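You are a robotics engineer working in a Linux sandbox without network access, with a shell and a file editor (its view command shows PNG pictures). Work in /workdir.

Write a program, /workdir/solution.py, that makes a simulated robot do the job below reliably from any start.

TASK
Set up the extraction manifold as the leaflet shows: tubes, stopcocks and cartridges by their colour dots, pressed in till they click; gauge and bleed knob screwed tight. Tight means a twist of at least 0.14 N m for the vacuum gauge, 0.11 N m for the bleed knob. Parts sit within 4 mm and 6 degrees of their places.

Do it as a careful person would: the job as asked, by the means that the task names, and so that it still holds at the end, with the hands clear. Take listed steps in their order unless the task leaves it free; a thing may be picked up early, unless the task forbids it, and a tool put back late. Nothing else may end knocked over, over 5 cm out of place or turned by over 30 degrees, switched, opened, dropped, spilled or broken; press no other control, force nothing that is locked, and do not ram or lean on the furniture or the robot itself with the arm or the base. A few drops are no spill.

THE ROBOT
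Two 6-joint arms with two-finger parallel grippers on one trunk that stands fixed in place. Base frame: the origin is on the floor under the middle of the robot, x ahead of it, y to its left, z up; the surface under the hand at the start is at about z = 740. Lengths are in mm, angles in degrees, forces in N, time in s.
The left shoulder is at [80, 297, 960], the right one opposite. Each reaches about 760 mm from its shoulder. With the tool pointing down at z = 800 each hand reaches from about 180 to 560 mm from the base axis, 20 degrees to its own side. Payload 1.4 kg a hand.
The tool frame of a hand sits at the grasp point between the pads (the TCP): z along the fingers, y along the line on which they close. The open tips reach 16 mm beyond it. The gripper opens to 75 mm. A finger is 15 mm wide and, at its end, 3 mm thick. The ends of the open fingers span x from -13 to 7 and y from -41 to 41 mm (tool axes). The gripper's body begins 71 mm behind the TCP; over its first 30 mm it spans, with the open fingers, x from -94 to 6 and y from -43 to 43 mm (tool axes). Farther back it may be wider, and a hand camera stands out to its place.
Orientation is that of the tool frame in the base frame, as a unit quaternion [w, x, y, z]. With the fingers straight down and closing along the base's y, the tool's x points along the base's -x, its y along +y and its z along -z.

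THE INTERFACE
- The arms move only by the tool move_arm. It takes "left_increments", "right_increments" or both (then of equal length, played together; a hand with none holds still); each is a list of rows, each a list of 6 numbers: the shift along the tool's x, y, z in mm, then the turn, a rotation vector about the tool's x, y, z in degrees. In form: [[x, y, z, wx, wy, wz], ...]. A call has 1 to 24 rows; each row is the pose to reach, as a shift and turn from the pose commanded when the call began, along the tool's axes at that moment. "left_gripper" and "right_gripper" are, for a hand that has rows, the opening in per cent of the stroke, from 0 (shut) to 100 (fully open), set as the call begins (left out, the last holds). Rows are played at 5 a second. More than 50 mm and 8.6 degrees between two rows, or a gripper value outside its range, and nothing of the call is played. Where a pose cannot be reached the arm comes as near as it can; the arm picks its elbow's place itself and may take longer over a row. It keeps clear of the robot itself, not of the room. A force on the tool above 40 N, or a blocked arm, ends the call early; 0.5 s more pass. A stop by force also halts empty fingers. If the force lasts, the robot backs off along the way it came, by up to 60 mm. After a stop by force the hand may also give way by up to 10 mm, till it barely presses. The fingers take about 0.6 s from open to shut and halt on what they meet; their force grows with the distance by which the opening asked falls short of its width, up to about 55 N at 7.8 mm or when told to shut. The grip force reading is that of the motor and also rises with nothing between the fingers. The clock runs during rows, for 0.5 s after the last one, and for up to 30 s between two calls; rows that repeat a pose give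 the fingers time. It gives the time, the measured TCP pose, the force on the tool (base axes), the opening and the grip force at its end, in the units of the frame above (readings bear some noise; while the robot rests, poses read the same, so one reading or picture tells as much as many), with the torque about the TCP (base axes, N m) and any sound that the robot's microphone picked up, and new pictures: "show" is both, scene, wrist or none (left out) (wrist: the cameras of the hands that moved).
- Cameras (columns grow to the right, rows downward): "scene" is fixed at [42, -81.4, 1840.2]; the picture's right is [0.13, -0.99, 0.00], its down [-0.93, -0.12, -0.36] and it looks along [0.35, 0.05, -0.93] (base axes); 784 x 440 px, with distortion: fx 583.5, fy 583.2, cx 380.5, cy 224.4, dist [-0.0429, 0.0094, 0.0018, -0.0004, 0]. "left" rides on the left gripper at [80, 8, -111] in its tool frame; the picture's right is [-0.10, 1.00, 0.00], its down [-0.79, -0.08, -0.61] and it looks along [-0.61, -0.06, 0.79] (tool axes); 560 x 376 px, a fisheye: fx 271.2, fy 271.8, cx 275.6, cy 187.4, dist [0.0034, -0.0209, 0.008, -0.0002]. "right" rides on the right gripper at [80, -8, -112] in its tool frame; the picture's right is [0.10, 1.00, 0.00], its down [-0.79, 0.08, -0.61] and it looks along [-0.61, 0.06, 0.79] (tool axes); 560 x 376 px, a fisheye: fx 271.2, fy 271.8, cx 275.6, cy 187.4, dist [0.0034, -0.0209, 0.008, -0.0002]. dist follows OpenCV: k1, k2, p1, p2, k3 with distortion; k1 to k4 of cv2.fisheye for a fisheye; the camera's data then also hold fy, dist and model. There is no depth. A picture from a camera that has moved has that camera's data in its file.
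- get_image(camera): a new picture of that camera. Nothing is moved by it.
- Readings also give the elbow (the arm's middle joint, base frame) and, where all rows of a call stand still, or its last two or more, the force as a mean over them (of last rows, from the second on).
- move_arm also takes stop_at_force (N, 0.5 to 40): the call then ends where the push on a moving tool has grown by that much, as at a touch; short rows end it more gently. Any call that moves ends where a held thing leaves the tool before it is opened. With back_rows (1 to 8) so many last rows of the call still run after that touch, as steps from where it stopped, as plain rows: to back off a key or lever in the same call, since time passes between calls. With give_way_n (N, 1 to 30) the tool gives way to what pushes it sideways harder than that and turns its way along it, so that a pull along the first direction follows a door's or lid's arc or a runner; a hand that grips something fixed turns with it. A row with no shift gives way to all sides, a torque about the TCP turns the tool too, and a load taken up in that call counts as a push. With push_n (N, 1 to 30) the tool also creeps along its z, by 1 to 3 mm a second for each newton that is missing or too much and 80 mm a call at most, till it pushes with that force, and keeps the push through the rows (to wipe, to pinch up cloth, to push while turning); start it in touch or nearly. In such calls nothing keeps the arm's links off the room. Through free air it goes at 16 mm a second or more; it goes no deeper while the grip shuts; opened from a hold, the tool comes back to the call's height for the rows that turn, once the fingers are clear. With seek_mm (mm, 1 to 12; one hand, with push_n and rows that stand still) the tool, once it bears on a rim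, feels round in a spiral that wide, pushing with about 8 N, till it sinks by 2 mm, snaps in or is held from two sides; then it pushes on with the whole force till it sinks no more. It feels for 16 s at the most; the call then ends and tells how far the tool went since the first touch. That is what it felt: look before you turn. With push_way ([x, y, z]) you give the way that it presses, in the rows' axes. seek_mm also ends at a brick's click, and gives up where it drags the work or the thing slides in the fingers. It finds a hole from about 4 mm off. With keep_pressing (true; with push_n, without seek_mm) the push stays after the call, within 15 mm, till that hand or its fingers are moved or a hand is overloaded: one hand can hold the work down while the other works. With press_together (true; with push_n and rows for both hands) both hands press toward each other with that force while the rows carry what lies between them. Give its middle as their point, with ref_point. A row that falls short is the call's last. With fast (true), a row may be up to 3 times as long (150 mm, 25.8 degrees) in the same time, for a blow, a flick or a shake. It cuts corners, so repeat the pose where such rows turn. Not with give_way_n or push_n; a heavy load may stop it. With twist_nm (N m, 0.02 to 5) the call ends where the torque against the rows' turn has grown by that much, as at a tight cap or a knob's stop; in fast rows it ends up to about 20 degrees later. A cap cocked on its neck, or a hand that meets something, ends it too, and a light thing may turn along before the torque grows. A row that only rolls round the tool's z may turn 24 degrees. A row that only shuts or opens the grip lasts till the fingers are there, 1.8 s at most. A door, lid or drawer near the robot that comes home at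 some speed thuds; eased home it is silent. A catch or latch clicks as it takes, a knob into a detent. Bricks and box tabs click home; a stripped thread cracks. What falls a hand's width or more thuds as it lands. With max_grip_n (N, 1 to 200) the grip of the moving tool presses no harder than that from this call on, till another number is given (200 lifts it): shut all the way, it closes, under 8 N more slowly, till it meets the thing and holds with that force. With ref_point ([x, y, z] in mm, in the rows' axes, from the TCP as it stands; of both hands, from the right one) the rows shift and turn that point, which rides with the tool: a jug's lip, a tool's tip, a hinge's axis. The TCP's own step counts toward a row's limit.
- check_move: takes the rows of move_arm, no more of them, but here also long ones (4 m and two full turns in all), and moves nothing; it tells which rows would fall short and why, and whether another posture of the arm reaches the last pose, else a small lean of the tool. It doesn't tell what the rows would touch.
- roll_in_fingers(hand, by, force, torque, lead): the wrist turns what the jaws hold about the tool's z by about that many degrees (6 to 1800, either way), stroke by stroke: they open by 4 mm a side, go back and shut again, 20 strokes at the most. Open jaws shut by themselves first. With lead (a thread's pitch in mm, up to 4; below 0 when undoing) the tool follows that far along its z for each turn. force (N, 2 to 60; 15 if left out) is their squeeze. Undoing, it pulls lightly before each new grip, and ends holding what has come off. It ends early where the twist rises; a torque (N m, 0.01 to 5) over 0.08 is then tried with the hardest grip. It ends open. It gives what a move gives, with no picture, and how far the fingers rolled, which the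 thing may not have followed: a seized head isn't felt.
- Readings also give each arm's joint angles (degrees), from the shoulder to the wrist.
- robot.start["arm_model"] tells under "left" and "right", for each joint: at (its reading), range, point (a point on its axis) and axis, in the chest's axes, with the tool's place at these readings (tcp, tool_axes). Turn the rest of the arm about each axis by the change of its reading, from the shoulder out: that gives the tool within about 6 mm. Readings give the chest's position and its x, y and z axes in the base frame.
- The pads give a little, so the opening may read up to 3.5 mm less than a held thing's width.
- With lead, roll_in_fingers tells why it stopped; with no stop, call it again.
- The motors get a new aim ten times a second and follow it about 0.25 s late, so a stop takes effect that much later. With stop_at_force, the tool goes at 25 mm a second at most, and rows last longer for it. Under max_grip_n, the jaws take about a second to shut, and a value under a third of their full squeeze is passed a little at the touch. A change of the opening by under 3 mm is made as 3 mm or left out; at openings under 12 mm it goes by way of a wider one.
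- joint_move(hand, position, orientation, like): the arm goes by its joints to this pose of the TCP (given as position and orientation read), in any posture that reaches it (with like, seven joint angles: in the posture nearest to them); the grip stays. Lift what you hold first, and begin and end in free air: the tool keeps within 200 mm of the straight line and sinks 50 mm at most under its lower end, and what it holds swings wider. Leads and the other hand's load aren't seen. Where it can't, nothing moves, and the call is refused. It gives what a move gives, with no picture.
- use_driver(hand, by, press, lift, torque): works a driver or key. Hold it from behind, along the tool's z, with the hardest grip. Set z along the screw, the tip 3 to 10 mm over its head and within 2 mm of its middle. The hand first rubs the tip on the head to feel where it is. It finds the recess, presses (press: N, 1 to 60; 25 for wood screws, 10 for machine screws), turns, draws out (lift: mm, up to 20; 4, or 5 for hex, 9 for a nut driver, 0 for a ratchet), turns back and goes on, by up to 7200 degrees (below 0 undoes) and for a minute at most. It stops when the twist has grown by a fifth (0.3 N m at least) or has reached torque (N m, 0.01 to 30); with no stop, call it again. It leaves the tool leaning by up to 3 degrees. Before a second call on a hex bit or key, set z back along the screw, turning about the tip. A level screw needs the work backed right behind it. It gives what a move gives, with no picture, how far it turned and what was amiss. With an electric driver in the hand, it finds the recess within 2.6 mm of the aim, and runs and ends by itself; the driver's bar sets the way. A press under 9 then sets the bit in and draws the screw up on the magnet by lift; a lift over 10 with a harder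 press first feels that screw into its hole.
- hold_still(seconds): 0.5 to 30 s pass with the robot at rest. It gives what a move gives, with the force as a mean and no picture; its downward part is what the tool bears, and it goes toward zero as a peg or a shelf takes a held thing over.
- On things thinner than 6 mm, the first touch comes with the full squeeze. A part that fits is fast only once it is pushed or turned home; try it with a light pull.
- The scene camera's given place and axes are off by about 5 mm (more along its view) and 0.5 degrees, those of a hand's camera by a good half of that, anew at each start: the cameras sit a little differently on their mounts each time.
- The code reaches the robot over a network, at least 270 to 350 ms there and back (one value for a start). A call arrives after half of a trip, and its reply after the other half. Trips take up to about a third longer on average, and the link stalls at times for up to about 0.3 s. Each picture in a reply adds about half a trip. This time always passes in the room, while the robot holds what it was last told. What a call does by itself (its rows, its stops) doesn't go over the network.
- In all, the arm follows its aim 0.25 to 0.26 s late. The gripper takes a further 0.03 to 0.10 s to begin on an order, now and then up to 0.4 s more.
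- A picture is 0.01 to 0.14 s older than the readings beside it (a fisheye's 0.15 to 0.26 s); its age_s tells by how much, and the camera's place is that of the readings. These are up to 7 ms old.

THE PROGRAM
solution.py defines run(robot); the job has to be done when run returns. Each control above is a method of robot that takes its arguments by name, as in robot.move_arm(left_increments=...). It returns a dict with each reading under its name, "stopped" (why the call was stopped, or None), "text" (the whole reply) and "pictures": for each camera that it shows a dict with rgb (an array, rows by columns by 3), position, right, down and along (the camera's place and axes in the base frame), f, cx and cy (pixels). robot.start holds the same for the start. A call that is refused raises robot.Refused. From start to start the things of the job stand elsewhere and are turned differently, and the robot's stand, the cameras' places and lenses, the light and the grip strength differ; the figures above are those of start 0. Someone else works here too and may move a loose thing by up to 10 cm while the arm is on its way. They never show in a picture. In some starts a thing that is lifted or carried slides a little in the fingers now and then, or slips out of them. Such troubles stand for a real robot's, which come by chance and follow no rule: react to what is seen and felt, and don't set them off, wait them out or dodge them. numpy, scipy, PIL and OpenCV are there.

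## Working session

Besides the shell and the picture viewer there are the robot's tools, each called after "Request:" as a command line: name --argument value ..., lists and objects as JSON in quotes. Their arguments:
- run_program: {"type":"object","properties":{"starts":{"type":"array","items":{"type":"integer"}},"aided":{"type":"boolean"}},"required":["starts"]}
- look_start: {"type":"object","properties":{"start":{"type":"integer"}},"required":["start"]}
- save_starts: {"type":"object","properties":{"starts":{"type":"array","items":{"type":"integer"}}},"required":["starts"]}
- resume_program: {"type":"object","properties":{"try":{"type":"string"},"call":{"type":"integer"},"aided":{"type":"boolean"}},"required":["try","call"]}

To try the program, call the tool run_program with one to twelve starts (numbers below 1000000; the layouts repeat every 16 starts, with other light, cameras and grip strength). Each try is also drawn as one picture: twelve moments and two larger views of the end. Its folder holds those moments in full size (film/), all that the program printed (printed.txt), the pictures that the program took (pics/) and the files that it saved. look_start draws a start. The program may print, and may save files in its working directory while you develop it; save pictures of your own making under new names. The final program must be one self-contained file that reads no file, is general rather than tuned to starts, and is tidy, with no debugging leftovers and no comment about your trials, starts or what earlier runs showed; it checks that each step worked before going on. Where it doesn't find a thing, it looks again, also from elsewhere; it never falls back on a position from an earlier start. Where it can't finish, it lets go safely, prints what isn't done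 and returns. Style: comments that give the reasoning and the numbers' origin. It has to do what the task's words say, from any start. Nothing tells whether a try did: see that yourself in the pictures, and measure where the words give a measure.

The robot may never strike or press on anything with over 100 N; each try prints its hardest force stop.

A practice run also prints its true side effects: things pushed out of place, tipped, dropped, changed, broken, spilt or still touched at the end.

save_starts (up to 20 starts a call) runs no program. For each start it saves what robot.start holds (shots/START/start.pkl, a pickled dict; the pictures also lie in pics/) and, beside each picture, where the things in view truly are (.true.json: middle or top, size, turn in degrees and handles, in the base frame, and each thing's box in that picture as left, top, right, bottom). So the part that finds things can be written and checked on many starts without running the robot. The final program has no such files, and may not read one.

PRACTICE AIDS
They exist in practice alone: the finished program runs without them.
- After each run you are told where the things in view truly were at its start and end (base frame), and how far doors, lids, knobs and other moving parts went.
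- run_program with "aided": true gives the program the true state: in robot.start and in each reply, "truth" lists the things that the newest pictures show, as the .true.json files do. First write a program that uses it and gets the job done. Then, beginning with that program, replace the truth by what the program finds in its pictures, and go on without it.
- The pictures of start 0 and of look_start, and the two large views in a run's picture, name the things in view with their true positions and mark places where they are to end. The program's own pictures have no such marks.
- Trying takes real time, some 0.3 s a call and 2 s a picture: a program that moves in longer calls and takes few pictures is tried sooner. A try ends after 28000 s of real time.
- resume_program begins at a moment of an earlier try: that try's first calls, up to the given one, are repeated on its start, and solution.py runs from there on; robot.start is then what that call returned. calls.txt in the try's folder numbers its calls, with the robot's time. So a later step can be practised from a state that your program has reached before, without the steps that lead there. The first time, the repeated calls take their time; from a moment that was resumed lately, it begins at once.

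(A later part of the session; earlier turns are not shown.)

Request:
run_program --starts '[3,5,12,33,34,36,38,39,41,42,43,46]'

```text
start 3: the program ran to its end; ended at 1834 s after 843 calls; force stops 0; side effects: none; picture: runs/024_start3/film.png
truly, at the start (base frame, mm): manifold rack middle [409.0, -432.0, 794.0], turned 2.0 degrees; manifold lid middle [599.0, -384.0, 761.0], turned -95.0 degrees; red collection tube middle [586.0, 179.0, 794.0], turned -107.0 degrees; yellow collection tube middle [562.0, 99.0, 794.0], turned -107.0 degrees; green collection tube middle [611.0, 259.0, 794.0], turned -107.0 degrees; blue collection tube middle [574.0, 139.0, 794.0], turned -107.0 degrees; purple collection tube middle [599.0, 219.0, 794.0], turned -107.0 degrees; red stopcock middle [479.0, 168.0, 779.0], turned -107.0 degrees; red extraction cartridge middle [553.0, 233.0, 781.0], turned -107.0 degrees; yellow stopcock middle [516.0, 288.0, 779.0], turned -107.0 degrees; yellow extraction cartridge middle [528.0, 153.0, 781.0], turned -107.0 degrees; green stopcock middle [467.0, 128.0, 779.0], turned -107.0 degrees; green extraction cartridge middle [540.0, 193.0, 781.0], turned -107.0 degrees; blue stopcock middle [504.0, 248.0, 779.0], turned -107.0 degrees; blue extraction cartridge middle [516.0, 113.0, 781.0], turned -107.0 degrees; purple stopcock middle [491.0, 208.0, 779.0], turned -107.0 degrees
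truly, at the end (base frame, mm): manifold rack middle [532.0, -112.0, 804.0], turned -90.0 degrees; manifold lid middle [530.0, -111.0, 865.0], turned -90.0 degrees; red stopcock middle [527.0, -21.0, 896.0], turned -89.0 degrees; red extraction cartridge middle [527.0, -18.0, 943.0], turned -151.0 degrees; yellow stopcock middle [527.0, -57.0, 896.0], turned -90.0 degrees; yellow extraction cartridge middle [673.0, 93.0, 749.0], turned -32.0 degrees; green stopcock middle [527.0, -93.0, 896.0], turned -88.0 degrees; green extraction cartridge middle [530.0, -93.0, 943.0], turned -132.0 degrees; blue stopcock middle [527.0, -129.0, 896.0], turned -89.0 degrees; blue extraction cartridge middle [530.0, -129.0, 943.0], turned -133.0 degrees; purple stopcock middle [527.0, -165.0, 896.0], turned -91.0 degrees; purple extraction cartridge middle [530.0, -165.0, 942.0], turned 67.0 degrees; blanking stopper middle [530.0, -201.0, 891.0], turned -138.0 degrees; bleed knob middle [437.0, -143.0, 780.0], turned -132.0 degrees; gauge holder middle [351.0, -296.0, 748.0], turned -90.0 degrees; impinger bottle middle [464.0, -911.0, 788.0], turned -90.0 degrees
Not done: the gauge (no hand can bring the gauge to its place).
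Not done: the yellow cartridge (the fingers missed the yellow cartridge).
calls 844 real 4045s cpu 126s troubles 11

start 5: the program ran to its end; ended at 1883 s after 831 calls; force stops 0; side effects: none; picture: runs/024_start5/film.png
truly, at the start (base frame, mm): manifold rack middle [279.0, -475.0, 794.0], turned -33.0 degrees; manifold lid middle [500.0, -504.0, 761.0], turned -112.0 degrees; red collection tube middle [539.0, 254.0, 794.0], turned -70.0 degrees; yellow collection tube middle [568.0, 175.0, 794.0], turned -70.0 degrees; green collection tube middle [511.0, 333.0, 794.0], turned -70.0 degrees; blue collection tube middle [554.0, 215.0, 794.0], turned -70.0 degrees; purple collection tube middle [525.0, 294.0, 794.0], turned -70.0 degrees; red stopcock middle [460.0, 181.0, 779.0], turned -70.0 degrees; red extraction cartridge middle [480.0, 277.0, 781.0], turned -70.0 degrees; yellow stopcock middle [417.0, 299.0, 779.0], turned -70.0 degrees; yellow extraction cartridge middle [509.0, 198.0, 781.0], turned -70.0 degrees; green stopcock middle [475.0, 141.0, 779.0], turned -70.0 degrees; green extraction cartridge middle [494.0, 238.0, 781.0], turned -70.0 degrees; blue stopcock middle [432.0, 260.0, 779.0], turned -70.0 degrees; blue extraction cartridge middle [523.0, 5.0, 749.0], turned 172.0 degrees; purple stopcock middle [446.0, 220.0, 779.0], turned -70.0 degrees
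truly, at the end (base frame, mm): manifold rack middle [409.0, -97.0, 804.0], turned -96.0 degrees; manifold lid middle [408.0, -95.0, 865.0], turned -96.0 degrees; red stopcock middle [414.0, -5.0, 896.0], turned -95.0 degrees; red extraction cartridge middle [416.0, -5.0, 942.0], turned -138.0 degrees; yellow stopcock middle [410.0, -41.0, 896.0], turned -94.0 degrees; yellow extraction cartridge middle [412.0, -40.0, 942.0], turned -136.0 degrees; green stopcock middle [406.0, -76.0, 896.0], turned -96.0 degrees; green extraction cartridge middle [409.0, -76.0, 943.0], turned -151.0 degrees; blue stopcock middle [402.0, -112.0, 896.0], turned -95.0 degrees; blue extraction cartridge middle [406.0, -112.0, 942.0], turned 116.0 degrees; purple stopcock middle [399.0, -148.0, 896.0], turned -96.0 degrees; purple extraction cartridge middle [402.0, -148.0, 943.0], turned -119.0 degrees; blanking stopper middle [398.0, -184.0, 891.0], turned -108.0 degrees; vacuum gauge middle [605.0, -25.0, 761.0], turned 134.0 degrees; bleed knob middle [312.0, -117.0, 780.0], turned 48.0 degrees; impinger bottle middle [251.0, -882.0, 788.0], turned -96.0 degrees
Not done: the gauge (no hand can bring the gauge to its place).
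calls 832 real 4088s cpu 146s troubles 8

start 12: the program ran to its end; ended at 1062 s after 407 calls; force stops 0; side effects: none; picture: runs/024_start12/film.png
truly, at the start (base frame, mm): manifold rack middle [441.0, -376.0, 794.0], turned -81.0 degrees; manifold lid middle [606.0, -191.0, 761.0], turned 98.0 degrees; red collection tube middle [522.0, 210.0, 794.0], turned -64.0 degrees; yellow collection tube middle [559.0, 135.0, 794.0], turned -64.0 degrees; green collection tube middle [484.0, 285.0, 794.0], turned -64.0 degrees; blue collection tube middle [540.0, 172.0, 794.0], turned -64.0 degrees; purple collection tube middle [503.0, 248.0, 794.0], turned -64.0 degrees; red extraction cartridge middle [460.0, 226.0, 781.0], turned -64.0 degrees; yellow stopcock middle [395.0, 241.0, 779.0], turned -64.0 degrees; yellow extraction cartridge middle [497.0, 151.0, 781.0], turned -64.0 degrees; green stopcock middle [470.0, 91.0, 779.0], turned -64.0 degrees; green extraction cartridge middle [479.0, 189.0, 781.0], turned -64.0 degrees; blue stopcock middle [414.0, 203.0, 779.0], turned -64.0 degrees; blue extraction cartridge middle [516.0, 113.0, 781.0], turned -64.0 degrees; purple stopcock middle [433.0, 166.0, 779.0], turned -64.0 degrees; purple extraction cartridge middle [507.0, 399.0, 749.0], turned -6.0 degrees
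truly, at the end (base frame, mm): manifold rack middle [480.0, -117.0, 804.0], turned -88.0 degrees; manifold lid middle [630.0, -321.0, 761.0], turned 98.0 degrees; red collection tube middle [478.0, -27.0, 804.0], turned -134.0 degrees; yellow collection tube middle [479.0, -64.0, 804.0], turned -83.0 degrees; green collection tube middle [479.0, -99.0, 804.0], turned -150.0 degrees; blue collection tube middle [481.0, -136.0, 804.0], turned -19.0 degrees; purple collection tube middle [482.0, -171.0, 804.0], turned -115.0 degrees; red stopcock middle [451.0, 128.0, 779.0], turned -64.0 degrees; red extraction cartridge middle [460.0, 226.0, 781.0], turned -64.0 degrees; yellow stopcock middle [395.0, 241.0, 779.0], turned -64.0 degrees; yellow extraction cartridge middle [497.0, 151.0, 781.0], turned -64.0 degrees; green stopcock middle [470.0, 91.0, 779.0], turned -64.0 degrees; green extraction cartridge middle [479.0, 189.0, 781.0], turned -64.0 degrees; blue stopcock middle [414.0, 203.0, 779.0], turned -64.0 degrees; blue extraction cartridge middle [516.0, 113.0, 781.0], turned -64.0 degrees; purple stopcock middle [433.0, 166.0, 779.0], turned -64.0 degrees
Not done: the lid (the lid is out of reach).
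Not done: the plug (an earlier step failed).
Not done: the red cartridge (an earlier step failed).
Not done: the yellow cartridge (an earlier step failed).
Not done: the green cartridge (an earlier step failed).
Not done: the blue cartridge (an earlier step failed).
Not done: the purple cartridge (an earlier step failed).
Not done: the red stopcock (an earlier step failed).
Not done: the yellow stopcock (an earlier step failed).
Not done: the green stopcock (an earlier step failed).
Not done: the blue stopcock (an earlier step failed).
Not done: the purple stopcock (an earlier step failed).
calls 408 real 1948s cpu 81s troubles 4

start 33: the program ran to its end; ended at 1906 s after 885 calls; force stops 0; side effects: none; picture: runs/024_start33/film.png
truly, at the start (base frame, mm): manifold rack middle [404.0, -276.0, 794.0], turned 4.0 degrees; manifold lid middle [564.0, -378.0, 761.0], turned -172.0 degrees; red collection tube middle [377.0, 203.0, 794.0], turned -95.0 degrees; yellow collection tube middle [369.0, 119.0, 794.0], turned -95.0 degrees; green collection tube middle [385.0, 286.0, 794.0], turned -95.0 degrees; blue collection tube middle [373.0, 161.0, 794.0], turned -95.0 degrees; purple collection tube middle [381.0, 245.0, 794.0], turned -95.0 degrees; red stopcock middle [275.0, 170.0, 779.0], turned -95.0 degrees; red extraction cartridge middle [334.0, 249.0, 781.0], turned -95.0 degrees; yellow stopcock middle [287.0, 296.0, 779.0], turned -95.0 degrees; yellow extraction cartridge middle [326.0, 166.0, 781.0], turned -95.0 degrees; green stopcock middle [271.0, 129.0, 779.0], turned -95.0 degrees; green extraction cartridge middle [330.0, 207.0, 781.0], turned -95.0 degrees; blue stopcock middle [283.0, 254.0, 779.0], turned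 -95.0 degrees; blue extraction cartridge middle [322.0, 124.0, 781.0], turned -95.0 degrees; purple stopcock middle [279.0, 212.0, 779.0], turned -95.0 degrees
truly, at the end (base frame, mm): manifold rack middle [407.0, -89.0, 804.0], turned -87.0 degrees; manifold lid middle [404.0, -88.0, 865.0], turned -87.0 degrees; red stopcock middle [396.0, 1.0, 896.0], turned -85.0 degrees; red extraction cartridge middle [400.0, 2.0, 943.0], turned -162.0 degrees; yellow stopcock middle [398.0, -34.0, 896.0], turned -85.0 degrees; yellow extraction cartridge middle [401.0, -35.0, 942.0], turned -135.0 degrees; green stopcock middle [400.0, -70.0, 896.0], turned -87.0 degrees; green extraction cartridge middle [403.0, -70.0, 942.0], turned -141.0 degrees; blue stopcock middle [402.0, -106.0, 896.0], turned -85.0 degrees; blue extraction cartridge middle [405.0, -106.0, 942.0], turned -70.0 degrees; purple stopcock middle [404.0, -142.0, 896.0], turned -88.0 degrees; purple extraction cartridge middle [407.0, -142.0, 943.0], turned 110.0 degrees; blanking stopper middle [409.0, -178.0, 891.0], turned -142.0 degrees; vacuum gauge middle [310.0, -63.0, 786.0], turned 46.0 degrees; bleed knob middle [314.0, -126.0, 780.0], turned 81.0 degrees; gauge holder middle [238.0, -285.0, 748.0], turned -86.0 degrees
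calls 886 real 4116s cpu 86s troubles 0

start 34: the program ran to its end; ended at 1802 s after 804 calls; force stops 1, the hardest at 40 N; side effects: none; picture: runs/024_start34/film.png
truly, at the start (base frame, mm): manifold rack middle [392.0, -434.0, 794.0], turned -84.0 degrees; manifold lid middle [640.0, -442.0, 761.0], turned 157.0 degrees; red collection tube middle [532.0, 219.0, 794.0], turned -70.0 degrees; yellow collection tube middle [561.0, 140.0, 794.0], turned -70.0 degrees; green collection tube middle [504.0, 298.0, 794.0], turned -70.0 degrees; blue collection tube middle [547.0, 180.0, 794.0], turned -70.0 degrees; purple collection tube middle [518.0, 259.0, 794.0], turned -70.0 degrees; red stopcock middle [453.0, 146.0, 779.0], turned -70.0 degrees; red extraction cartridge middle [473.0, 242.0, 781.0], turned -70.0 degrees; yellow stopcock middle [411.0, 264.0, 779.0], turned -70.0 degrees; yellow extraction cartridge middle [502.0, 163.0, 781.0], turned -70.0 degrees; green stopcock middle [468.0, 106.0, 779.0], turned -70.0 degrees; green extraction cartridge middle [487.0, 203.0, 781.0], turned -70.0 degrees; blue stopcock middle [425.0, 225.0, 779.0], turned -70.0 degrees; blue extraction cartridge middle [516.0, 124.0, 781.0], turned -70.0 degrees; purple stopcock middle [439.0, 185.0, 779.0], turned -70.0 degrees
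truly, at the end (base frame, mm): manifold rack middle [465.0, -109.0, 804.0], turned -98.0 degrees; manifold lid middle [465.0, -109.0, 865.0], turned -98.0 degrees; red collection tube middle [477.0, -19.0, 804.0], turned -62.0 degrees; red stopcock middle [475.0, -20.0, 896.0], turned -98.0 degrees; red extraction cartridge middle [478.0, -20.0, 942.0], turned -128.0 degrees; yellow stopcock middle [470.0, -55.0, 896.0], turned -97.0 degrees; yellow extraction cartridge middle [473.0, -55.0, 942.0], turned -114.0 degrees; green stopcock middle [465.0, -91.0, 896.0], turned -99.0 degrees; green extraction cartridge middle [467.0, -91.0, 943.0], turned -144.0 degrees; blue stopcock middle [460.0, -127.0, 896.0], turned -98.0 degrees; blue extraction cartridge middle [463.0, -127.0, 943.0], turned -144.0 degrees; purple stopcock middle [454.0, -162.0, 896.0], turned -100.0 degrees; purple extraction cartridge middle [458.0, -163.0, 942.0], turned -73.0 degrees; blanking stopper middle [452.0, -198.0, 891.0], turned -47.0 degrees; vacuum gauge middle [377.0, -63.0, 786.0], turned 126.0 degrees; bleed knob middle [368.0, -126.0, 780.0], turned -158.0 degrees
Not done: the knob (the knob is no longer in its hole).
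calls 805 real 3935s cpu 99s troubles 7

start 36: the program ran to its end; ended at 1673 s after 739 calls; force stops 0; side effects: none; picture: runs/024_start36/film.png
truly, at the start (base frame, mm): manifold rack middle [405.0, -302.0, 794.0], turned -91.0 degrees; manifold lid middle [579.0, -323.0, 761.0], turned 62.0 degrees; red collection tube middle [465.0, 335.0, 794.0], turned -81.0 degrees; yellow collection tube middle [478.0, 252.0, 794.0], turned -81.0 degrees; green collection tube middle [452.0, 418.0, 794.0], turned -81.0 degrees; blue collection tube middle [471.0, 294.0, 794.0], turned -81.0 degrees; purple collection tube middle [458.0, 377.0, 794.0], turned -81.0 degrees; red stopcock middle [373.0, 278.0, 779.0], turned -81.0 degrees; red extraction cartridge middle [411.0, 369.0, 781.0], turned -81.0 degrees; yellow stopcock middle [354.0, 403.0, 779.0], turned -81.0 degrees; yellow extraction cartridge middle [424.0, 286.0, 781.0], turned -81.0 degrees; green stopcock middle [380.0, 237.0, 779.0], turned -81.0 degrees; green extraction cartridge middle [417.0, 328.0, 781.0], turned -81.0 degrees; blue stopcock middle [360.0, 361.0, 779.0], turned -81.0 degrees; blue extraction cartridge middle [430.0, 245.0, 781.0], turned -81.0 degrees; purple stopcock middle [367.0, 320.0, 779.0], turned -81.0 degrees
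truly, at the end (base frame, mm): manifold rack middle [508.0, 5.0, 804.0], turned -92.0 degrees; manifold lid middle [505.0, 5.0, 865.0], turned -91.0 degrees; red collection tube middle [511.0, 95.0, 804.0], turned -172.0 degrees; red stopcock middle [504.0, 95.0, 896.0], turned -90.0 degrees; red extraction cartridge middle [507.0, 94.0, 942.0], turned -152.0 degrees; yellow stopcock middle [503.0, 59.0, 896.0], turned -91.0 degrees; yellow extraction cartridge middle [506.0, 59.0, 942.0], turned -140.0 degrees; green stopcock middle [502.0, 23.0, 896.0], turned -90.0 degrees; green extraction cartridge middle [505.0, 23.0, 942.0], turned -157.0 degrees; blue stopcock middle [501.0, -13.0, 896.0], turned -90.0 degrees; blue extraction cartridge middle [504.0, -13.0, 942.0], turned -148.0 degrees; purple stopcock middle [500.0, -49.0, 896.0], turned -90.0 degrees; purple extraction cartridge middle [503.0, -49.0, 942.0], turned 168.0 degrees; blanking stopper middle [503.0, -85.0, 891.0], turned -118.0 degrees; vacuum gauge middle [414.0, 40.0, 786.0], turned 138.0 degrees; bleed knob middle [412.0, -24.0, 780.0], turned -156.0 degrees
calls 740 real 3521s cpu 90s troubles 0

start 38: the program ran to its end; ended at 1770 s after 804 calls; force stops 0; side effects: none; picture: runs/024_start38/film.png
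truly, at the start (base frame, mm): manifold rack middle [433.0, -443.0, 794.0], turned -96.0 degrees; manifold lid middle [640.0, -531.0, 761.0], turned -144.0 degrees; red collection tube middle [506.0, 160.0, 794.0], turned -77.0 degrees; yellow collection tube middle [525.0, 78.0, 794.0], turned -77.0 degrees; green collection tube middle [487.0, 242.0, 794.0], turned -77.0 degrees; blue collection tube middle [516.0, 119.0, 794.0], turned -77.0 degrees; purple collection tube middle [497.0, 201.0, 794.0], turned -77.0 degrees; red stopcock middle [419.0, 97.0, 779.0], turned -77.0 degrees; red extraction cartridge middle [450.0, 190.0, 781.0], turned -77.0 degrees; yellow stopcock middle [391.0, 219.0, 779.0], turned -77.0 degrees; yellow extraction cartridge middle [469.0, 108.0, 781.0], turned -77.0 degrees; green stopcock middle [428.0, 56.0, 779.0], turned -77.0 degrees; green extraction cartridge middle [459.0, 149.0, 781.0], turned -77.0 degrees; blue stopcock middle [400.0, 178.0, 779.0], turned -77.0 degrees; blue extraction cartridge middle [478.0, 67.0, 781.0], turned -77.0 degrees; purple stopcock middle [409.0, 138.0, 779.0], turned -77.0 degrees
truly, at the end (base frame, mm): manifold rack middle [484.0, -172.0, 804.0], turned -93.0 degrees; manifold lid middle [483.0, -174.0, 865.0], turned -93.0 degrees; red collection tube middle [488.0, -82.0, 804.0], turned -105.0 degrees; red stopcock middle [484.0, -84.0, 896.0], turned -94.0 degrees; red extraction cartridge middle [487.0, -83.0, 942.0], turned -118.0 degrees; yellow stopcock middle [482.0, -120.0, 896.0], turned -93.0 degrees; yellow extraction cartridge middle [422.0, -143.0, 782.0], turned 170.0 degrees; green stopcock middle [480.0, -156.0, 896.0], turned -95.0 degrees; green extraction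 cartridge middle [487.0, -157.0, 944.0], turned -114.0 degrees; blue stopcock middle [479.0, -192.0, 896.0], turned -94.0 degrees; blue extraction cartridge middle [482.0, -192.0, 942.0], turned -132.0 degrees; purple stopcock middle [477.0, -228.0, 896.0], turned -93.0 degrees; purple extraction cartridge middle [480.0, -228.0, 943.0], turned -31.0 degrees; blanking stopper middle [478.0, -264.0, 891.0], turned -118.0 degrees; vacuum gauge middle [391.0, -137.0, 786.0], turned 160.0 degrees; bleed knob middle [387.0, -201.0, 780.0], turned 23.0 degrees
Not done: the yellow cartridge (the fingers missed the yellow cartridge).
calls 805 real 3842s cpu 101s troubles 6

start 39: the program ran to its end; ended at 1743 s after 757 calls; force stops 0; side effects: none; picture: runs/024_start39/film.png
truly, at the start (base frame, mm): manifold rack middle [265.0, -474.0, 794.0], turned 167.0 degrees; manifold lid middle [463.0, -386.0, 761.0], turned -85.0 degrees; red collection tube middle [376.0, 185.0, 794.0], turned -117.0 degrees; yellow collection tube middle [338.0, 110.0, 794.0], turned -117.0 degrees; green collection tube middle [414.0, 260.0, 794.0], turned -117.0 degrees; blue collection tube middle [357.0, 147.0, 794.0], turned -117.0 degrees; purple collection tube middle [395.0, 222.0, 794.0], turned -117.0 degrees; red stopcock middle [268.0, 192.0, 779.0], turned -117.0 degrees; red extraction cartridge middle [352.0, 244.0, 781.0], turned -117.0 degrees; yellow stopcock middle [325.0, 305.0, 779.0], turned -117.0 degrees; yellow extraction cartridge middle [314.0, 169.0, 781.0], turned -117.0 degrees; green stopcock middle [250.0, 155.0, 779.0], turned -117.0 degrees; green extraction cartridge middle [333.0, 206.0, 781.0], turned -117.0 degrees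; blue stopcock middle [306.0, 267.0, 779.0], turned -117.0 degrees; blue extraction cartridge middle [295.0, 131.0, 781.0], turned -117.0 degrees; purple stopcock middle [287.0, 230.0, 779.0], turned -117.0 degrees
truly, at the end (base frame, mm): manifold rack middle [415.0, -119.0, 804.0], turned -92.0 degrees; manifold lid middle [414.0, -120.0, 865.0], turned -92.0 degrees; red collection tube middle [420.0, -30.0, 804.0], turned 167.0 degrees; red stopcock middle [414.0, -30.0, 896.0], turned -91.0 degrees; red extraction cartridge middle [417.0, -28.0, 942.0], turned -174.0 degrees; yellow stopcock middle [413.0, -66.0, 896.0], turned -92.0 degrees; yellow extraction cartridge middle [416.0, -66.0, 942.0], turned -96.0 degrees; green stopcock middle [411.0, -101.0, 896.0], turned -94.0 degrees; green extraction cartridge middle [414.0, -102.0, 942.0], turned -158.0 degrees; blue stopcock middle [410.0, -138.0, 896.0], turned -91.0 degrees; blue extraction cartridge middle [413.0, -138.0, 942.0], turned -107.0 degrees; purple stopcock middle [408.0, -174.0, 896.0], turned -91.0 degrees; purple extraction cartridge middle [411.0, -173.0, 943.0], turned -144.0 degrees; blanking stopper middle [410.0, -210.0, 891.0], turned -168.0 degrees; vacuum gauge middle [322.0, -84.0, 786.0], turned 109.0 degrees; bleed knob middle [320.0, -148.0, 780.0], turned -1.0 degrees
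calls 758 real 3710s cpu 69s troubles 0

start 41: the program ran to its end; ended at 1470 s after 659 calls; force stops 0; side effects: none; picture: runs/024_start41/film.png
truly, at the start (base frame, mm): manifold rack middle [408.0, -457.0, 794.0], turned -163.0 degrees; manifold lid middle [651.0, -383.0, 761.0], turned -93.0 degrees; red collection tube middle [428.0, 171.0, 794.0], turned -94.0 degrees; yellow collection tube middle [422.0, 87.0, 794.0], turned -94.0 degrees; green collection tube middle [435.0, 255.0, 794.0], turned -94.0 degrees; blue collection tube middle [425.0, 129.0, 794.0], turned -94.0 degrees; purple collection tube middle [432.0, 213.0, 794.0], turned -94.0 degrees; red stopcock middle [326.0, 137.0, 779.0], turned -94.0 degrees; red extraction cartridge middle [384.0, 217.0, 781.0], turned -94.0 degrees; yellow stopcock middle [336.0, 262.0, 779.0], turned -94.0 degrees; yellow extraction cartridge middle [377.0, 133.0, 781.0], turned -94.0 degrees; green stopcock middle [323.0, 95.0, 779.0], turned -94.0 degrees; green extraction cartridge middle [381.0, 175.0, 781.0], turned -94.0 degrees; blue stopcock middle [333.0, 220.0, 779.0], turned -94.0 degrees; blue extraction cartridge middle [374.0, 91.0, 781.0], turned -94.0 degrees; purple stopcock middle [329.0, 178.0, 779.0], turned -94.0 degrees
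truly, at the end (base frame, mm): manifold rack middle [519.0, -106.0, 804.0], turned -84.0 degrees; manifold lid middle [519.0, -107.0, 865.0], turned -84.0 degrees; red collection tube middle [510.0, -17.0, 804.0], turned -60.0 degrees; red stopcock middle [505.0, -18.0, 896.0], turned -83.0 degrees; red extraction cartridge middle [506.0, -15.0, 943.0], turned -118.0 degrees; yellow stopcock middle [509.0, -54.0, 896.0], turned -83.0 degrees; yellow extraction cartridge middle [512.0, -53.0, 942.0], turned -117.0 degrees; green stopcock middle [514.0, -90.0, 896.0], turned -84.0 degrees; green extraction cartridge middle [517.0, -89.0, 942.0], turned -128.0 degrees; blue stopcock middle [518.0, -126.0, 896.0], turned -81.0 degrees; blue extraction cartridge middle [521.0, -125.0, 942.0], turned -123.0 degrees; purple stopcock middle [522.0, -161.0, 896.0], turned -84.0 degrees; purple extraction cartridge middle [525.0, -161.0, 942.0], turned 151.0 degrees; blanking stopper middle [529.0, -197.0, 891.0], turned -139.0 degrees; vacuum gauge middle [422.0, -85.0, 786.0], turned -101.0 degrees; bleed knob middle [429.0, -149.0, 780.0], turned 88.0 degrees
calls 660 real 3243s cpu 83s troubles 0

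start 42: the program ran to its end; ended at 1665 s after 744 calls; force stops 0; side effects: none; picture: runs/024_start42/film.png
truly, at the start (base frame, mm): manifold rack middle [459.0, -393.0, 794.0], turned -92.0 degrees; manifold lid middle [595.0, -300.0, 761.0], turned -109.0 degrees; red collection tube middle [520.0, 315.0, 794.0], turned -84.0 degrees; yellow collection tube middle [529.0, 231.0, 794.0], turned -84.0 degrees; green collection tube middle [512.0, 398.0, 794.0], turned -84.0 degrees; blue collection tube middle [525.0, 273.0, 794.0], turned -84.0 degrees; purple collection tube middle [516.0, 356.0, 794.0], turned -84.0 degrees; red stopcock middle [426.0, 263.0, 779.0], turned -84.0 degrees; red extraction cartridge middle [468.0, 351.0, 781.0], turned -84.0 degrees; yellow stopcock middle [413.0, 388.0, 779.0], turned -84.0 degrees; yellow extraction cartridge middle [477.0, 268.0, 781.0], turned -84.0 degrees; green stopcock middle [430.0, 221.0, 779.0], turned -84.0 degrees; green extraction cartridge middle [473.0, 310.0, 781.0], turned -84.0 degrees; blue stopcock middle [417.0, 346.0, 779.0], turned -84.0 degrees; blue extraction cartridge middle [608.0, 150.0, 749.0], turned 21.0 degrees; purple stopcock middle [422.0, 304.0, 779.0], turned -84.0 degrees
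truly, at the end (base frame, mm): manifold rack middle [540.0, -30.0, 804.0], turned -93.0 degrees; manifold lid middle [542.0, -29.0, 865.0], turned -92.0 degrees; red stopcock middle [543.0, 61.0, 896.0], turned -92.0 degrees; red extraction cartridge middle [544.0, 62.0, 942.0], turned -123.0 degrees; yellow stopcock middle [541.0, 25.0, 896.0], turned -92.0 degrees; yellow extraction cartridge middle [544.0, 25.0, 942.0], turned -104.0 degrees; green stopcock middle [539.0, -11.0, 896.0], turned -91.0 degrees; green extraction cartridge middle [542.0, -11.0, 943.0], turned -123.0 degrees; blue stopcock middle [538.0, -47.0, 896.0], turned -91.0 degrees; blue extraction cartridge middle [541.0, -47.0, 943.0], turned 80.0 degrees; purple stopcock middle [536.0, -83.0, 896.0], turned -91.0 degrees; purple extraction cartridge middle [539.0, -83.0, 943.0], turned -149.0 degrees; blanking stopper middle [538.0, -119.0, 891.0], turned -119.0 degrees; vacuum gauge middle [449.0, 8.0, 786.0], turned -116.0 degrees; bleed knob middle [447.0, -56.0, 780.0], turned -113.0 degrees; impinger bottle middle [442.0, -825.0, 788.0], turned -92.0 degrees
Not done: the knob (the knob is no longer in its hole).
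calls 745 real 3616s cpu 91s troubles 3

start 43: the program ran to its end; ended at 1758 s after 770 calls; force stops 0; side effects: none; picture: runs/024_start43/film.png
truly, at the start (base frame, mm): manifold rack middle [574.0, -339.0, 794.0], turned -90.0 degrees; manifold lid middle [704.0, -312.0, 761.0], turned 100.0 degrees; red collection tube middle [547.0, 266.0, 794.0], turned -96.0 degrees; yellow collection tube middle [538.0, 182.0, 794.0], turned -96.0 degrees; green collection tube middle [557.0, 349.0, 794.0], turned -96.0 degrees; blue collection tube middle [543.0, 224.0, 794.0], turned -96.0 degrees; purple collection tube middle [552.0, 307.0, 794.0], turned -96.0 degrees; red stopcock middle [444.0, 235.0, 779.0], turned -96.0 degrees; red extraction cartridge middle [504.0, 313.0, 781.0], turned -96.0 degrees; yellow stopcock middle [458.0, 360.0, 779.0], turned -96.0 degrees; yellow extraction cartridge middle [495.0, 229.0, 781.0], turned -96.0 degrees; green stopcock middle [439.0, 193.0, 779.0], turned -96.0 degrees; green extraction cartridge middle [500.0, 271.0, 781.0], turned -96.0 degrees; blue stopcock middle [453.0, 318.0, 779.0], turned -96.0 degrees; blue extraction cartridge middle [490.0, 187.0, 781.0], turned -96.0 degrees; purple stopcock middle [449.0, 277.0, 779.0], turned -96.0 degrees
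truly, at the end (base frame, mm): manifold rack middle [558.0, -24.0, 804.0], turned -85.0 degrees; manifold lid middle [559.0, -23.0, 865.0], turned -85.0 degrees; red stopcock middle [549.0, 66.0, 896.0], turned -85.0 degrees; red extraction cartridge middle [550.0, 67.0, 943.0], turned -129.0 degrees; yellow stopcock middle [552.0, 30.0, 896.0], turned -83.0 degrees; yellow extraction cartridge middle [553.0, 32.0, 943.0], turned -135.0 degrees; green stopcock middle [554.0, -6.0, 896.0], turned -84.0 degrees; green extraction cartridge middle [557.0, -5.0, 943.0], turned -135.0 degrees; blue stopcock middle [557.0, -42.0, 896.0], turned -84.0 degrees; blue extraction cartridge middle [560.0, -41.0, 943.0], turned -110.0 degrees; purple stopcock middle [560.0, -78.0, 896.0], turned -85.0 degrees; purple extraction cartridge middle [564.0, -77.0, 942.0], turned 122.0 degrees; blanking stopper middle [567.0, -113.0, 891.0], turned -131.0 degrees; vacuum gauge middle [463.0, 2.0, 786.0], turned -103.0 degrees; bleed knob middle [468.0, -62.0, 780.0], turned 60.0 degrees; gauge holder middle [395.0, -222.0, 748.0], turned -85.0 degrees
calls 771 real 3792s cpu 103s troubles 4

start 46: the program ran to its end; ended at 1417 s after 648 calls; force stops 0; side effects: none; picture: runs/024_start46/film.png
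truly, at the start (base frame, mm): manifold rack middle [469.0, -501.0, 794.0], turned -71.0 degrees; manifold lid middle [687.0, -449.0, 761.0], turned 46.0 degrees; red collection tube middle [546.0, 224.0, 794.0], turned -88.0 degrees; yellow collection tube middle [549.0, 140.0, 794.0], turned -88.0 degrees; green collection tube middle [542.0, 308.0, 794.0], turned -88.0 degrees; blue collection tube middle [547.0, 182.0, 794.0], turned -88.0 degrees; purple collection tube middle [544.0, 266.0, 794.0], turned -88.0 degrees; red stopcock middle [448.0, 178.0, 779.0], turned -88.0 degrees; red extraction cartridge middle [496.0, 264.0, 781.0], turned -88.0 degrees; yellow stopcock middle [443.0, 304.0, 779.0], turned -88.0 degrees; yellow extraction cartridge middle [499.0, 180.0, 781.0], turned -88.0 degrees; green stopcock middle [450.0, 137.0, 779.0], turned -88.0 degrees; green extraction cartridge middle [498.0, 222.0, 781.0], turned -88.0 degrees; blue stopcock middle [445.0, 262.0, 779.0], turned -88.0 degrees; blue extraction cartridge middle [501.0, 139.0, 781.0], turned -88.0 degrees; purple stopcock middle [446.0, 220.0, 779.0], turned -88.0 degrees
truly, at the end (base frame, mm): manifold rack middle [510.0, -85.0, 804.0], turned -83.0 degrees; manifold lid middle [508.0, -87.0, 865.0], turned -83.0 degrees; red collection tube middle [499.0, 5.0, 804.0], turned -157.0 degrees; red stopcock middle [494.0, 2.0, 896.0], turned -81.0 degrees; red extraction cartridge middle [495.0, 3.0, 942.0], turned -126.0 degrees; yellow stopcock middle [498.0, -34.0, 896.0], turned -80.0 degrees; yellow extraction cartridge middle [500.0, -32.0, 943.0], turned -131.0 degrees; green stopcock middle [503.0, -69.0, 896.0], turned -83.0 degrees; green extraction cartridge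 middle [506.0, -68.0, 943.0], turned -154.0 degrees; blue stopcock middle [507.0, -105.0, 896.0], turned -83.0 degrees; blue extraction cartridge middle [510.0, -104.0, 943.0], turned -138.0 degrees; purple stopcock middle [512.0, -141.0, 896.0], turned -84.0 degrees; purple extraction cartridge middle [515.0, -140.0, 943.0], turned 158.0 degrees; blanking stopper middle [520.0, -176.0, 891.0], turned -112.0 degrees; vacuum gauge middle [412.0, -66.0, 786.0], turned -53.0 degrees; bleed knob middle [629.0, -160.0, 755.0], turned -46.0 degrees
Not done: the knob (no hand can bring the knob to its place).
calls 649 real 3104s cpu 111s troubles 4
```

```bash
cd /workdir; ls; ls runs | tail -15; wc -l src/*.py; cat dev/ov.sh dev/tr.sh dev/mk.sh
```

```text
dev
pics
runs
shots
solution.py
src
src_023
start0
v
023_start5
023_start6
023_start8
024_start12
024_start3
024_start33
024_start34
024_start36
024_start38
024_start39
024_start41
024_start42
024_start43
024_start46
024_start5
   103 src/a_base.py
   135 src/b_shapes.py
   156 src/b_things.py
   318 src/c_vision.py
   133 src/d_arm.py
    75 src/e_world.py
   425 src/f_plan.py
   239 src/g_belief.py
   335 src/h_scout.py
   218 src/i_hands.py
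   175 src/j_job.py
  2312 total
#!/bin/bash
# ov.sh run [pattern]
grep -E "${2:-TROUBLE|>> (drag|relocate)}" /workdir/runs/${1/_/_start}/trace.txt | sed -e 's/  */ /g' -e 's/\[ /[/g' -e 's/ [0-9]*s\]/]/' | cut -c1-${W:-150}
#!/bin/bash
# tr.sh from to [run] : lines of the newest trace
d=$(ls -d /workdir/runs/${3}* | tail -1); awk -F'[[ ]' -v a=${1:-0} -v b=${2:-99999} '$2>=a && $2<=b' $d/trace.txt | sed -e 's/ the force on the tool changed by as much.*/ TOUCH/' -e 's/  */ /g' -e 's/\[ /[/g' -e 's/ \]/]/g' -e "s/'//g" | cut -c1-${W:-260}
#!/bin/bash
cd /workdir; cat src/*.py dev/harness.py dev/$1 > solution.py; python -m py_compile solution.py && rm -rf __pycache__
```

```bash
cd /workdir; cat src/i_hands.py
```

```text
# ---------------------------------------------------------------- taking and placing

# Where to try next if a part misses its hole: across and along the closing line. Across comes
# first, as only that way can a part have shifted between the pads.
ASIDE = ((0, 0), (0, 0), (1.5, 0), (-1.5, 0), (0, 1.5), (0, -1.5), (3, 0), (-3, 0), (4.5, 0), (-4.5, 0))


class Handler(Scout):
    """Takes things and puts them down, each time aiming from a picture taken just before."""

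    def lower(self, arm, T, step):
        """Go down to a pose or till something bears; friction can fake a light touch, so it is tried twice."""
        for force in (6, 11):
            if arm.line(T, step, stop_at_force=force) or arm.place()[2, 3] < T[2, 3] + 6.5:
                return

    def approach(self, arm, site, frame_, opening):
        """Bring the open fingers round a thing."""
        thing = site.thing

        def at(height):
            return raised(thing.pose @ frame_, height)

        self.travel(arm, at(site.hover(frame_)), opening)
        self.confirm(arm, thing)
        if max(apart(site.at, thing.pose)) > 6:
            raise Trouble(f'the {thing.name} is not quite where it seemed')
        if site.hover(frame_) > 36:
            arm.line(at(site.hover(frame_) - 9), 4)
        arm.line(at(18), 6)
        if thing.seat is None:
            self.confirm(arm, thing)
        self.lower(arm, at(0), 4)
        if apart(arm.place(), at(0))[0] > 7:
            thing.astray = thing.seat is None
            raise Trouble(f'the fingers do not get round the {thing.name}')

    def seize(self, arm, site, number):
        thing, table = site.thing, site.table
        frame_, width, span = table.frame[number], table.width[number], table.span[number]
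        opening = site.opening(arm.hand, frame_, span)
        self.approach(arm, site, frame_, opening)
        # The pads bring a thing into the middle and square it to themselves; the rest of a miss stays.
        miss = to_row(inverse(arm.place()) @ thing.pose @ frame_) * (1, 0, 1, 0, 1, 0)
        arm.grip(0, max_grip_n=200)
        if not width - PAD_GIVE < arm.gap < span + 2.5:
            thing.astray = thing.seat is None or arm.gap < width
            arm.grip(opening)
            raise Trouble(f'the fingers missed the {thing.name}')
        if thing is self.world.lid:
            frame_ = table.frame[table.key == table.key[number]][0]
        arm.take(thing, from_row(miss) @ inverse(frame_), width, span)

    def put(self, arm, site):
        """Set the held thing into a site and let go of it."""
        thing, planned, spin = arm.load, None, None

        def at(height):
            return raised(site.place() @ spin @ inverse(arm.hold), height)

        for attempt, (across, along) in enumerate(ASIDE):
            # A thing that has slid far in the fingers needs another pose of the hand.
            for _ in range(2):
                if planned is None or max(apart(planned, arm.hold)) > 6:
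                    planned, (cost, spin) = arm.hold, site.spin_for(arm.hand, arm.hold, arm.span)
                    if np.isinf(cost):
                        raise Trouble(f'the {thing.name} lies badly in the hand')
                    self.travel(arm, at(site.lift))
                    if site.seat is self.world.tray:
                        self.confirm(arm, site.seat)
                    else:
                        self.match(arm.view())
            arm.line(at(site.depth + 12), 3.5)
            self.match(arm.view())
            closing = unit(at(0)[:3, 1] * (1, 1, 0))
            aside = across * np.cross(closing, EZ) + along * closing
            aim = pose(aside) @ at(0)
            # Near full stretch a small turn of the tool is a large one of the elbow, which overshoots.
            if site.seat is self.world.lid and apart(aim, arm.place())[1] < 2.5:
                aim = pose(aside - self.offset(arm, site)) @ arm.place()
            # Short steps use up the joints' friction before the part meets the rim.
            for height in (5.5, 3, 2.5, 2):
                arm.line(raised(aim, site.depth + height), 2, stop_at_force=8)
                if height < 4 and np.hypot(*(self.offset(arm, site) - aside)[:2]) < 0.6:
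                    break
            if site.seat is self.world.lid:
                arm.line(raised(aim, site.depth - 4), 1.5)
                seated = self.click_home(arm, site, trusting=attempt % 2)
            else:
                self.lower(arm, raised(aim, -4), 2 if site.depth < 30 else 4.5)
                seated = self.offset(arm, site)[2] < max(3.5, site.depth / 6)
            if seated:
                if site.seat is self.world.tank and thing.kind in VALVE_HOLES:
                    arm.press(8)
                self.release(arm, site, spin)
                return
            arm.line(raised(arm.place(), site.depth + 14 - self.offset(arm, site)[2]), 5, trust=0)
        raise Trouble(f'the {thing.name} does not go in')

    def offset(self, arm, site):
        """How far the foot of the thing in the hand is from its place."""
        return (arm.place() @ arm.hold - site.place())[:3, 3]

    def click_home(self, arm, site, trusting):
        """Press a part into its socket till it snaps. False if it has missed the socket."""
        arm.heard = ''
        arm.press(4)
        offset = self.offset(arm, site)
        if np.hypot(*offset[:2]) > 7 or offset[2] < -4 or offset[2] > site.depth - 1 + 3 * trusting:
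            return 'snap' in arm.heard
        # The fits take up to 25 N, and friction in the joints eats a quarter of what is asked.
        for force in (24, 34, 42):
            arm.press(force)
            if 'snap' in arm.heard:
                arm.load.done = True
                return True
            if self.offset(arm, site)[2] > site.depth - 2.5:
                return False
        # It is in but has not snapped. Pulling it out would lift the lid, so it stays for another press.
        return True

    def release(self, arm, site, spin):
        thing = arm.load
        frame_ = spin @ inverse(arm.hold)
        arm.relax()
        if site.seat is None:
            site.local = pose(self.offset(arm, site) * (1, 1, 0)) @ site.local
        arm.load = thing.holder = None
        self.settle(thing, site, spin)
        arm.grip(site.opening(arm.hand, frame_, arm.span))
        arm.line(raised(arm.place(), site.hover(frame_)))

    def set_down(self, arm):
        """Get rid of a held thing where it can be taken anew: in a free hole, or else on the bench."""
        thing = arm.load
        for find in (free_holes, free_spots):
            sites = find(self.world, thing)
            costs = [site.spin_for(arm.hand, arm.hold, arm.span)[0] for site in sites]
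            for k in np.argsort(costs)[:2]:
                if arm.load and np.isfinite(costs[k]):
                    with contextlib.suppress(Trouble):
                        self.put(arm, sites[k])
        if arm.load:
            self.let_go(arm)

    def let_go(self, arm):
        """Lower a held thing, as it lies in the hand, onto the most open spot in reach."""
        thing, room = arm.load, bench_room(self.world, arm.load)
        joints = posture(arm.hand, tool_pose(shoulder(arm.hand) * (1, 1, 0) + (350, 0, BENCH + 150), 0, 10))
        poses = [links(arm.hand, np.r_[swing, joints[1:]])[6] for swing in range(-50, 70, 5)]
        self.travel(arm, max(poses, key=lambda T: room(footprint(thing, T @ arm.hold)).min()))
        arm.line(raised(arm.place(), -128), 5, stop_at_force=8)
        arm.lose()
        arm.grip(STROKE)
        arm.withdraw()

    def drag(self, site):
        """Pull the lid along the bench toward where it can be lifted."""
        pull = best_drag(self.world, site)
        if pull is None:
            raise Impasse('the lid is out of reach')
        hand, frame_, hook, shift = pull
        arm, opening = self.arms[hand], 60 if hook else 32
        self.approach(arm, site, frame_, opening)
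        if not hook:
            arm.grip(0, max_grip_n=30)
        # The soft wrist is set against the lid's friction of about 2 N, and a hook is kept down.
        start, force = arm.place(), 2 * unit(shift) - 1.0 * hook * EZ
        count = int(np.linalg.norm(shift) / 7) + 1
        arm.follow([straining(hand, pose(shift * k / count) @ start, force * min(1, k / 3), 16 * EZ)
                    for k in range(1, count + 1)], 0, stop_at_force=18)
        arm.relax()
        self.world.put(site.thing, pose((arm.place() - start)[:3, 3] * (1, 1, 0)) @ site.thing.pose)
        site.thing.astray = True
        arm.grip(opening)
        arm.withdraw()

    def recover(self, thing, sites):
        """Get back to empty hands and a known place for the thing."""
        for arm in self.arms.values():
            arm.withdraw()
            if arm.load:
                self.set_down(arm)
        self.catch_up()
        if thing.astray:
            self.relocate(thing, sites)

    def bring(self, thing, goals):
        """Carry a thing to one of the sites that `goals` gives, with as many stops and new tries as it needs."""
        sites, reason = goals(), 'it takes too many stops'
        for _ in range(10):
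            try:
                self.recover(thing, sites)
                local = thing.pose if thing.seat is None else inverse(thing.seat.pose) @ thing.pose
                start, ends = Site(self.world, thing, thing.seat, local, thing.depth), goals()
                if not ends:
                    return
                leg = route(self.world, start, ends)
                if leg:
                    hand, number, end = leg
                    arm, sites = self.arms[hand], [start, end]
                    self.seize(arm, start, number)
                    arm.line(raised(arm.place(), start.lift))
                    self.put(arm, end)
                    if end in ends:
                        return
                elif thing is self.world.lid and start.own.high[:, 2].max() < BENCH + LID_TOP + 5:
                    self.drag(start)
                else:
                    raise Impasse(f'no hand can bring the {thing.name} to its place')
            except Impasse:
                raise
            except Trouble as trouble:
                reason = trouble
                self.world.mishaps += [arm.place() for arm in self.arms.values()]
        raise Impasse(f'gave up on the {thing.name}: {reason}')
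```

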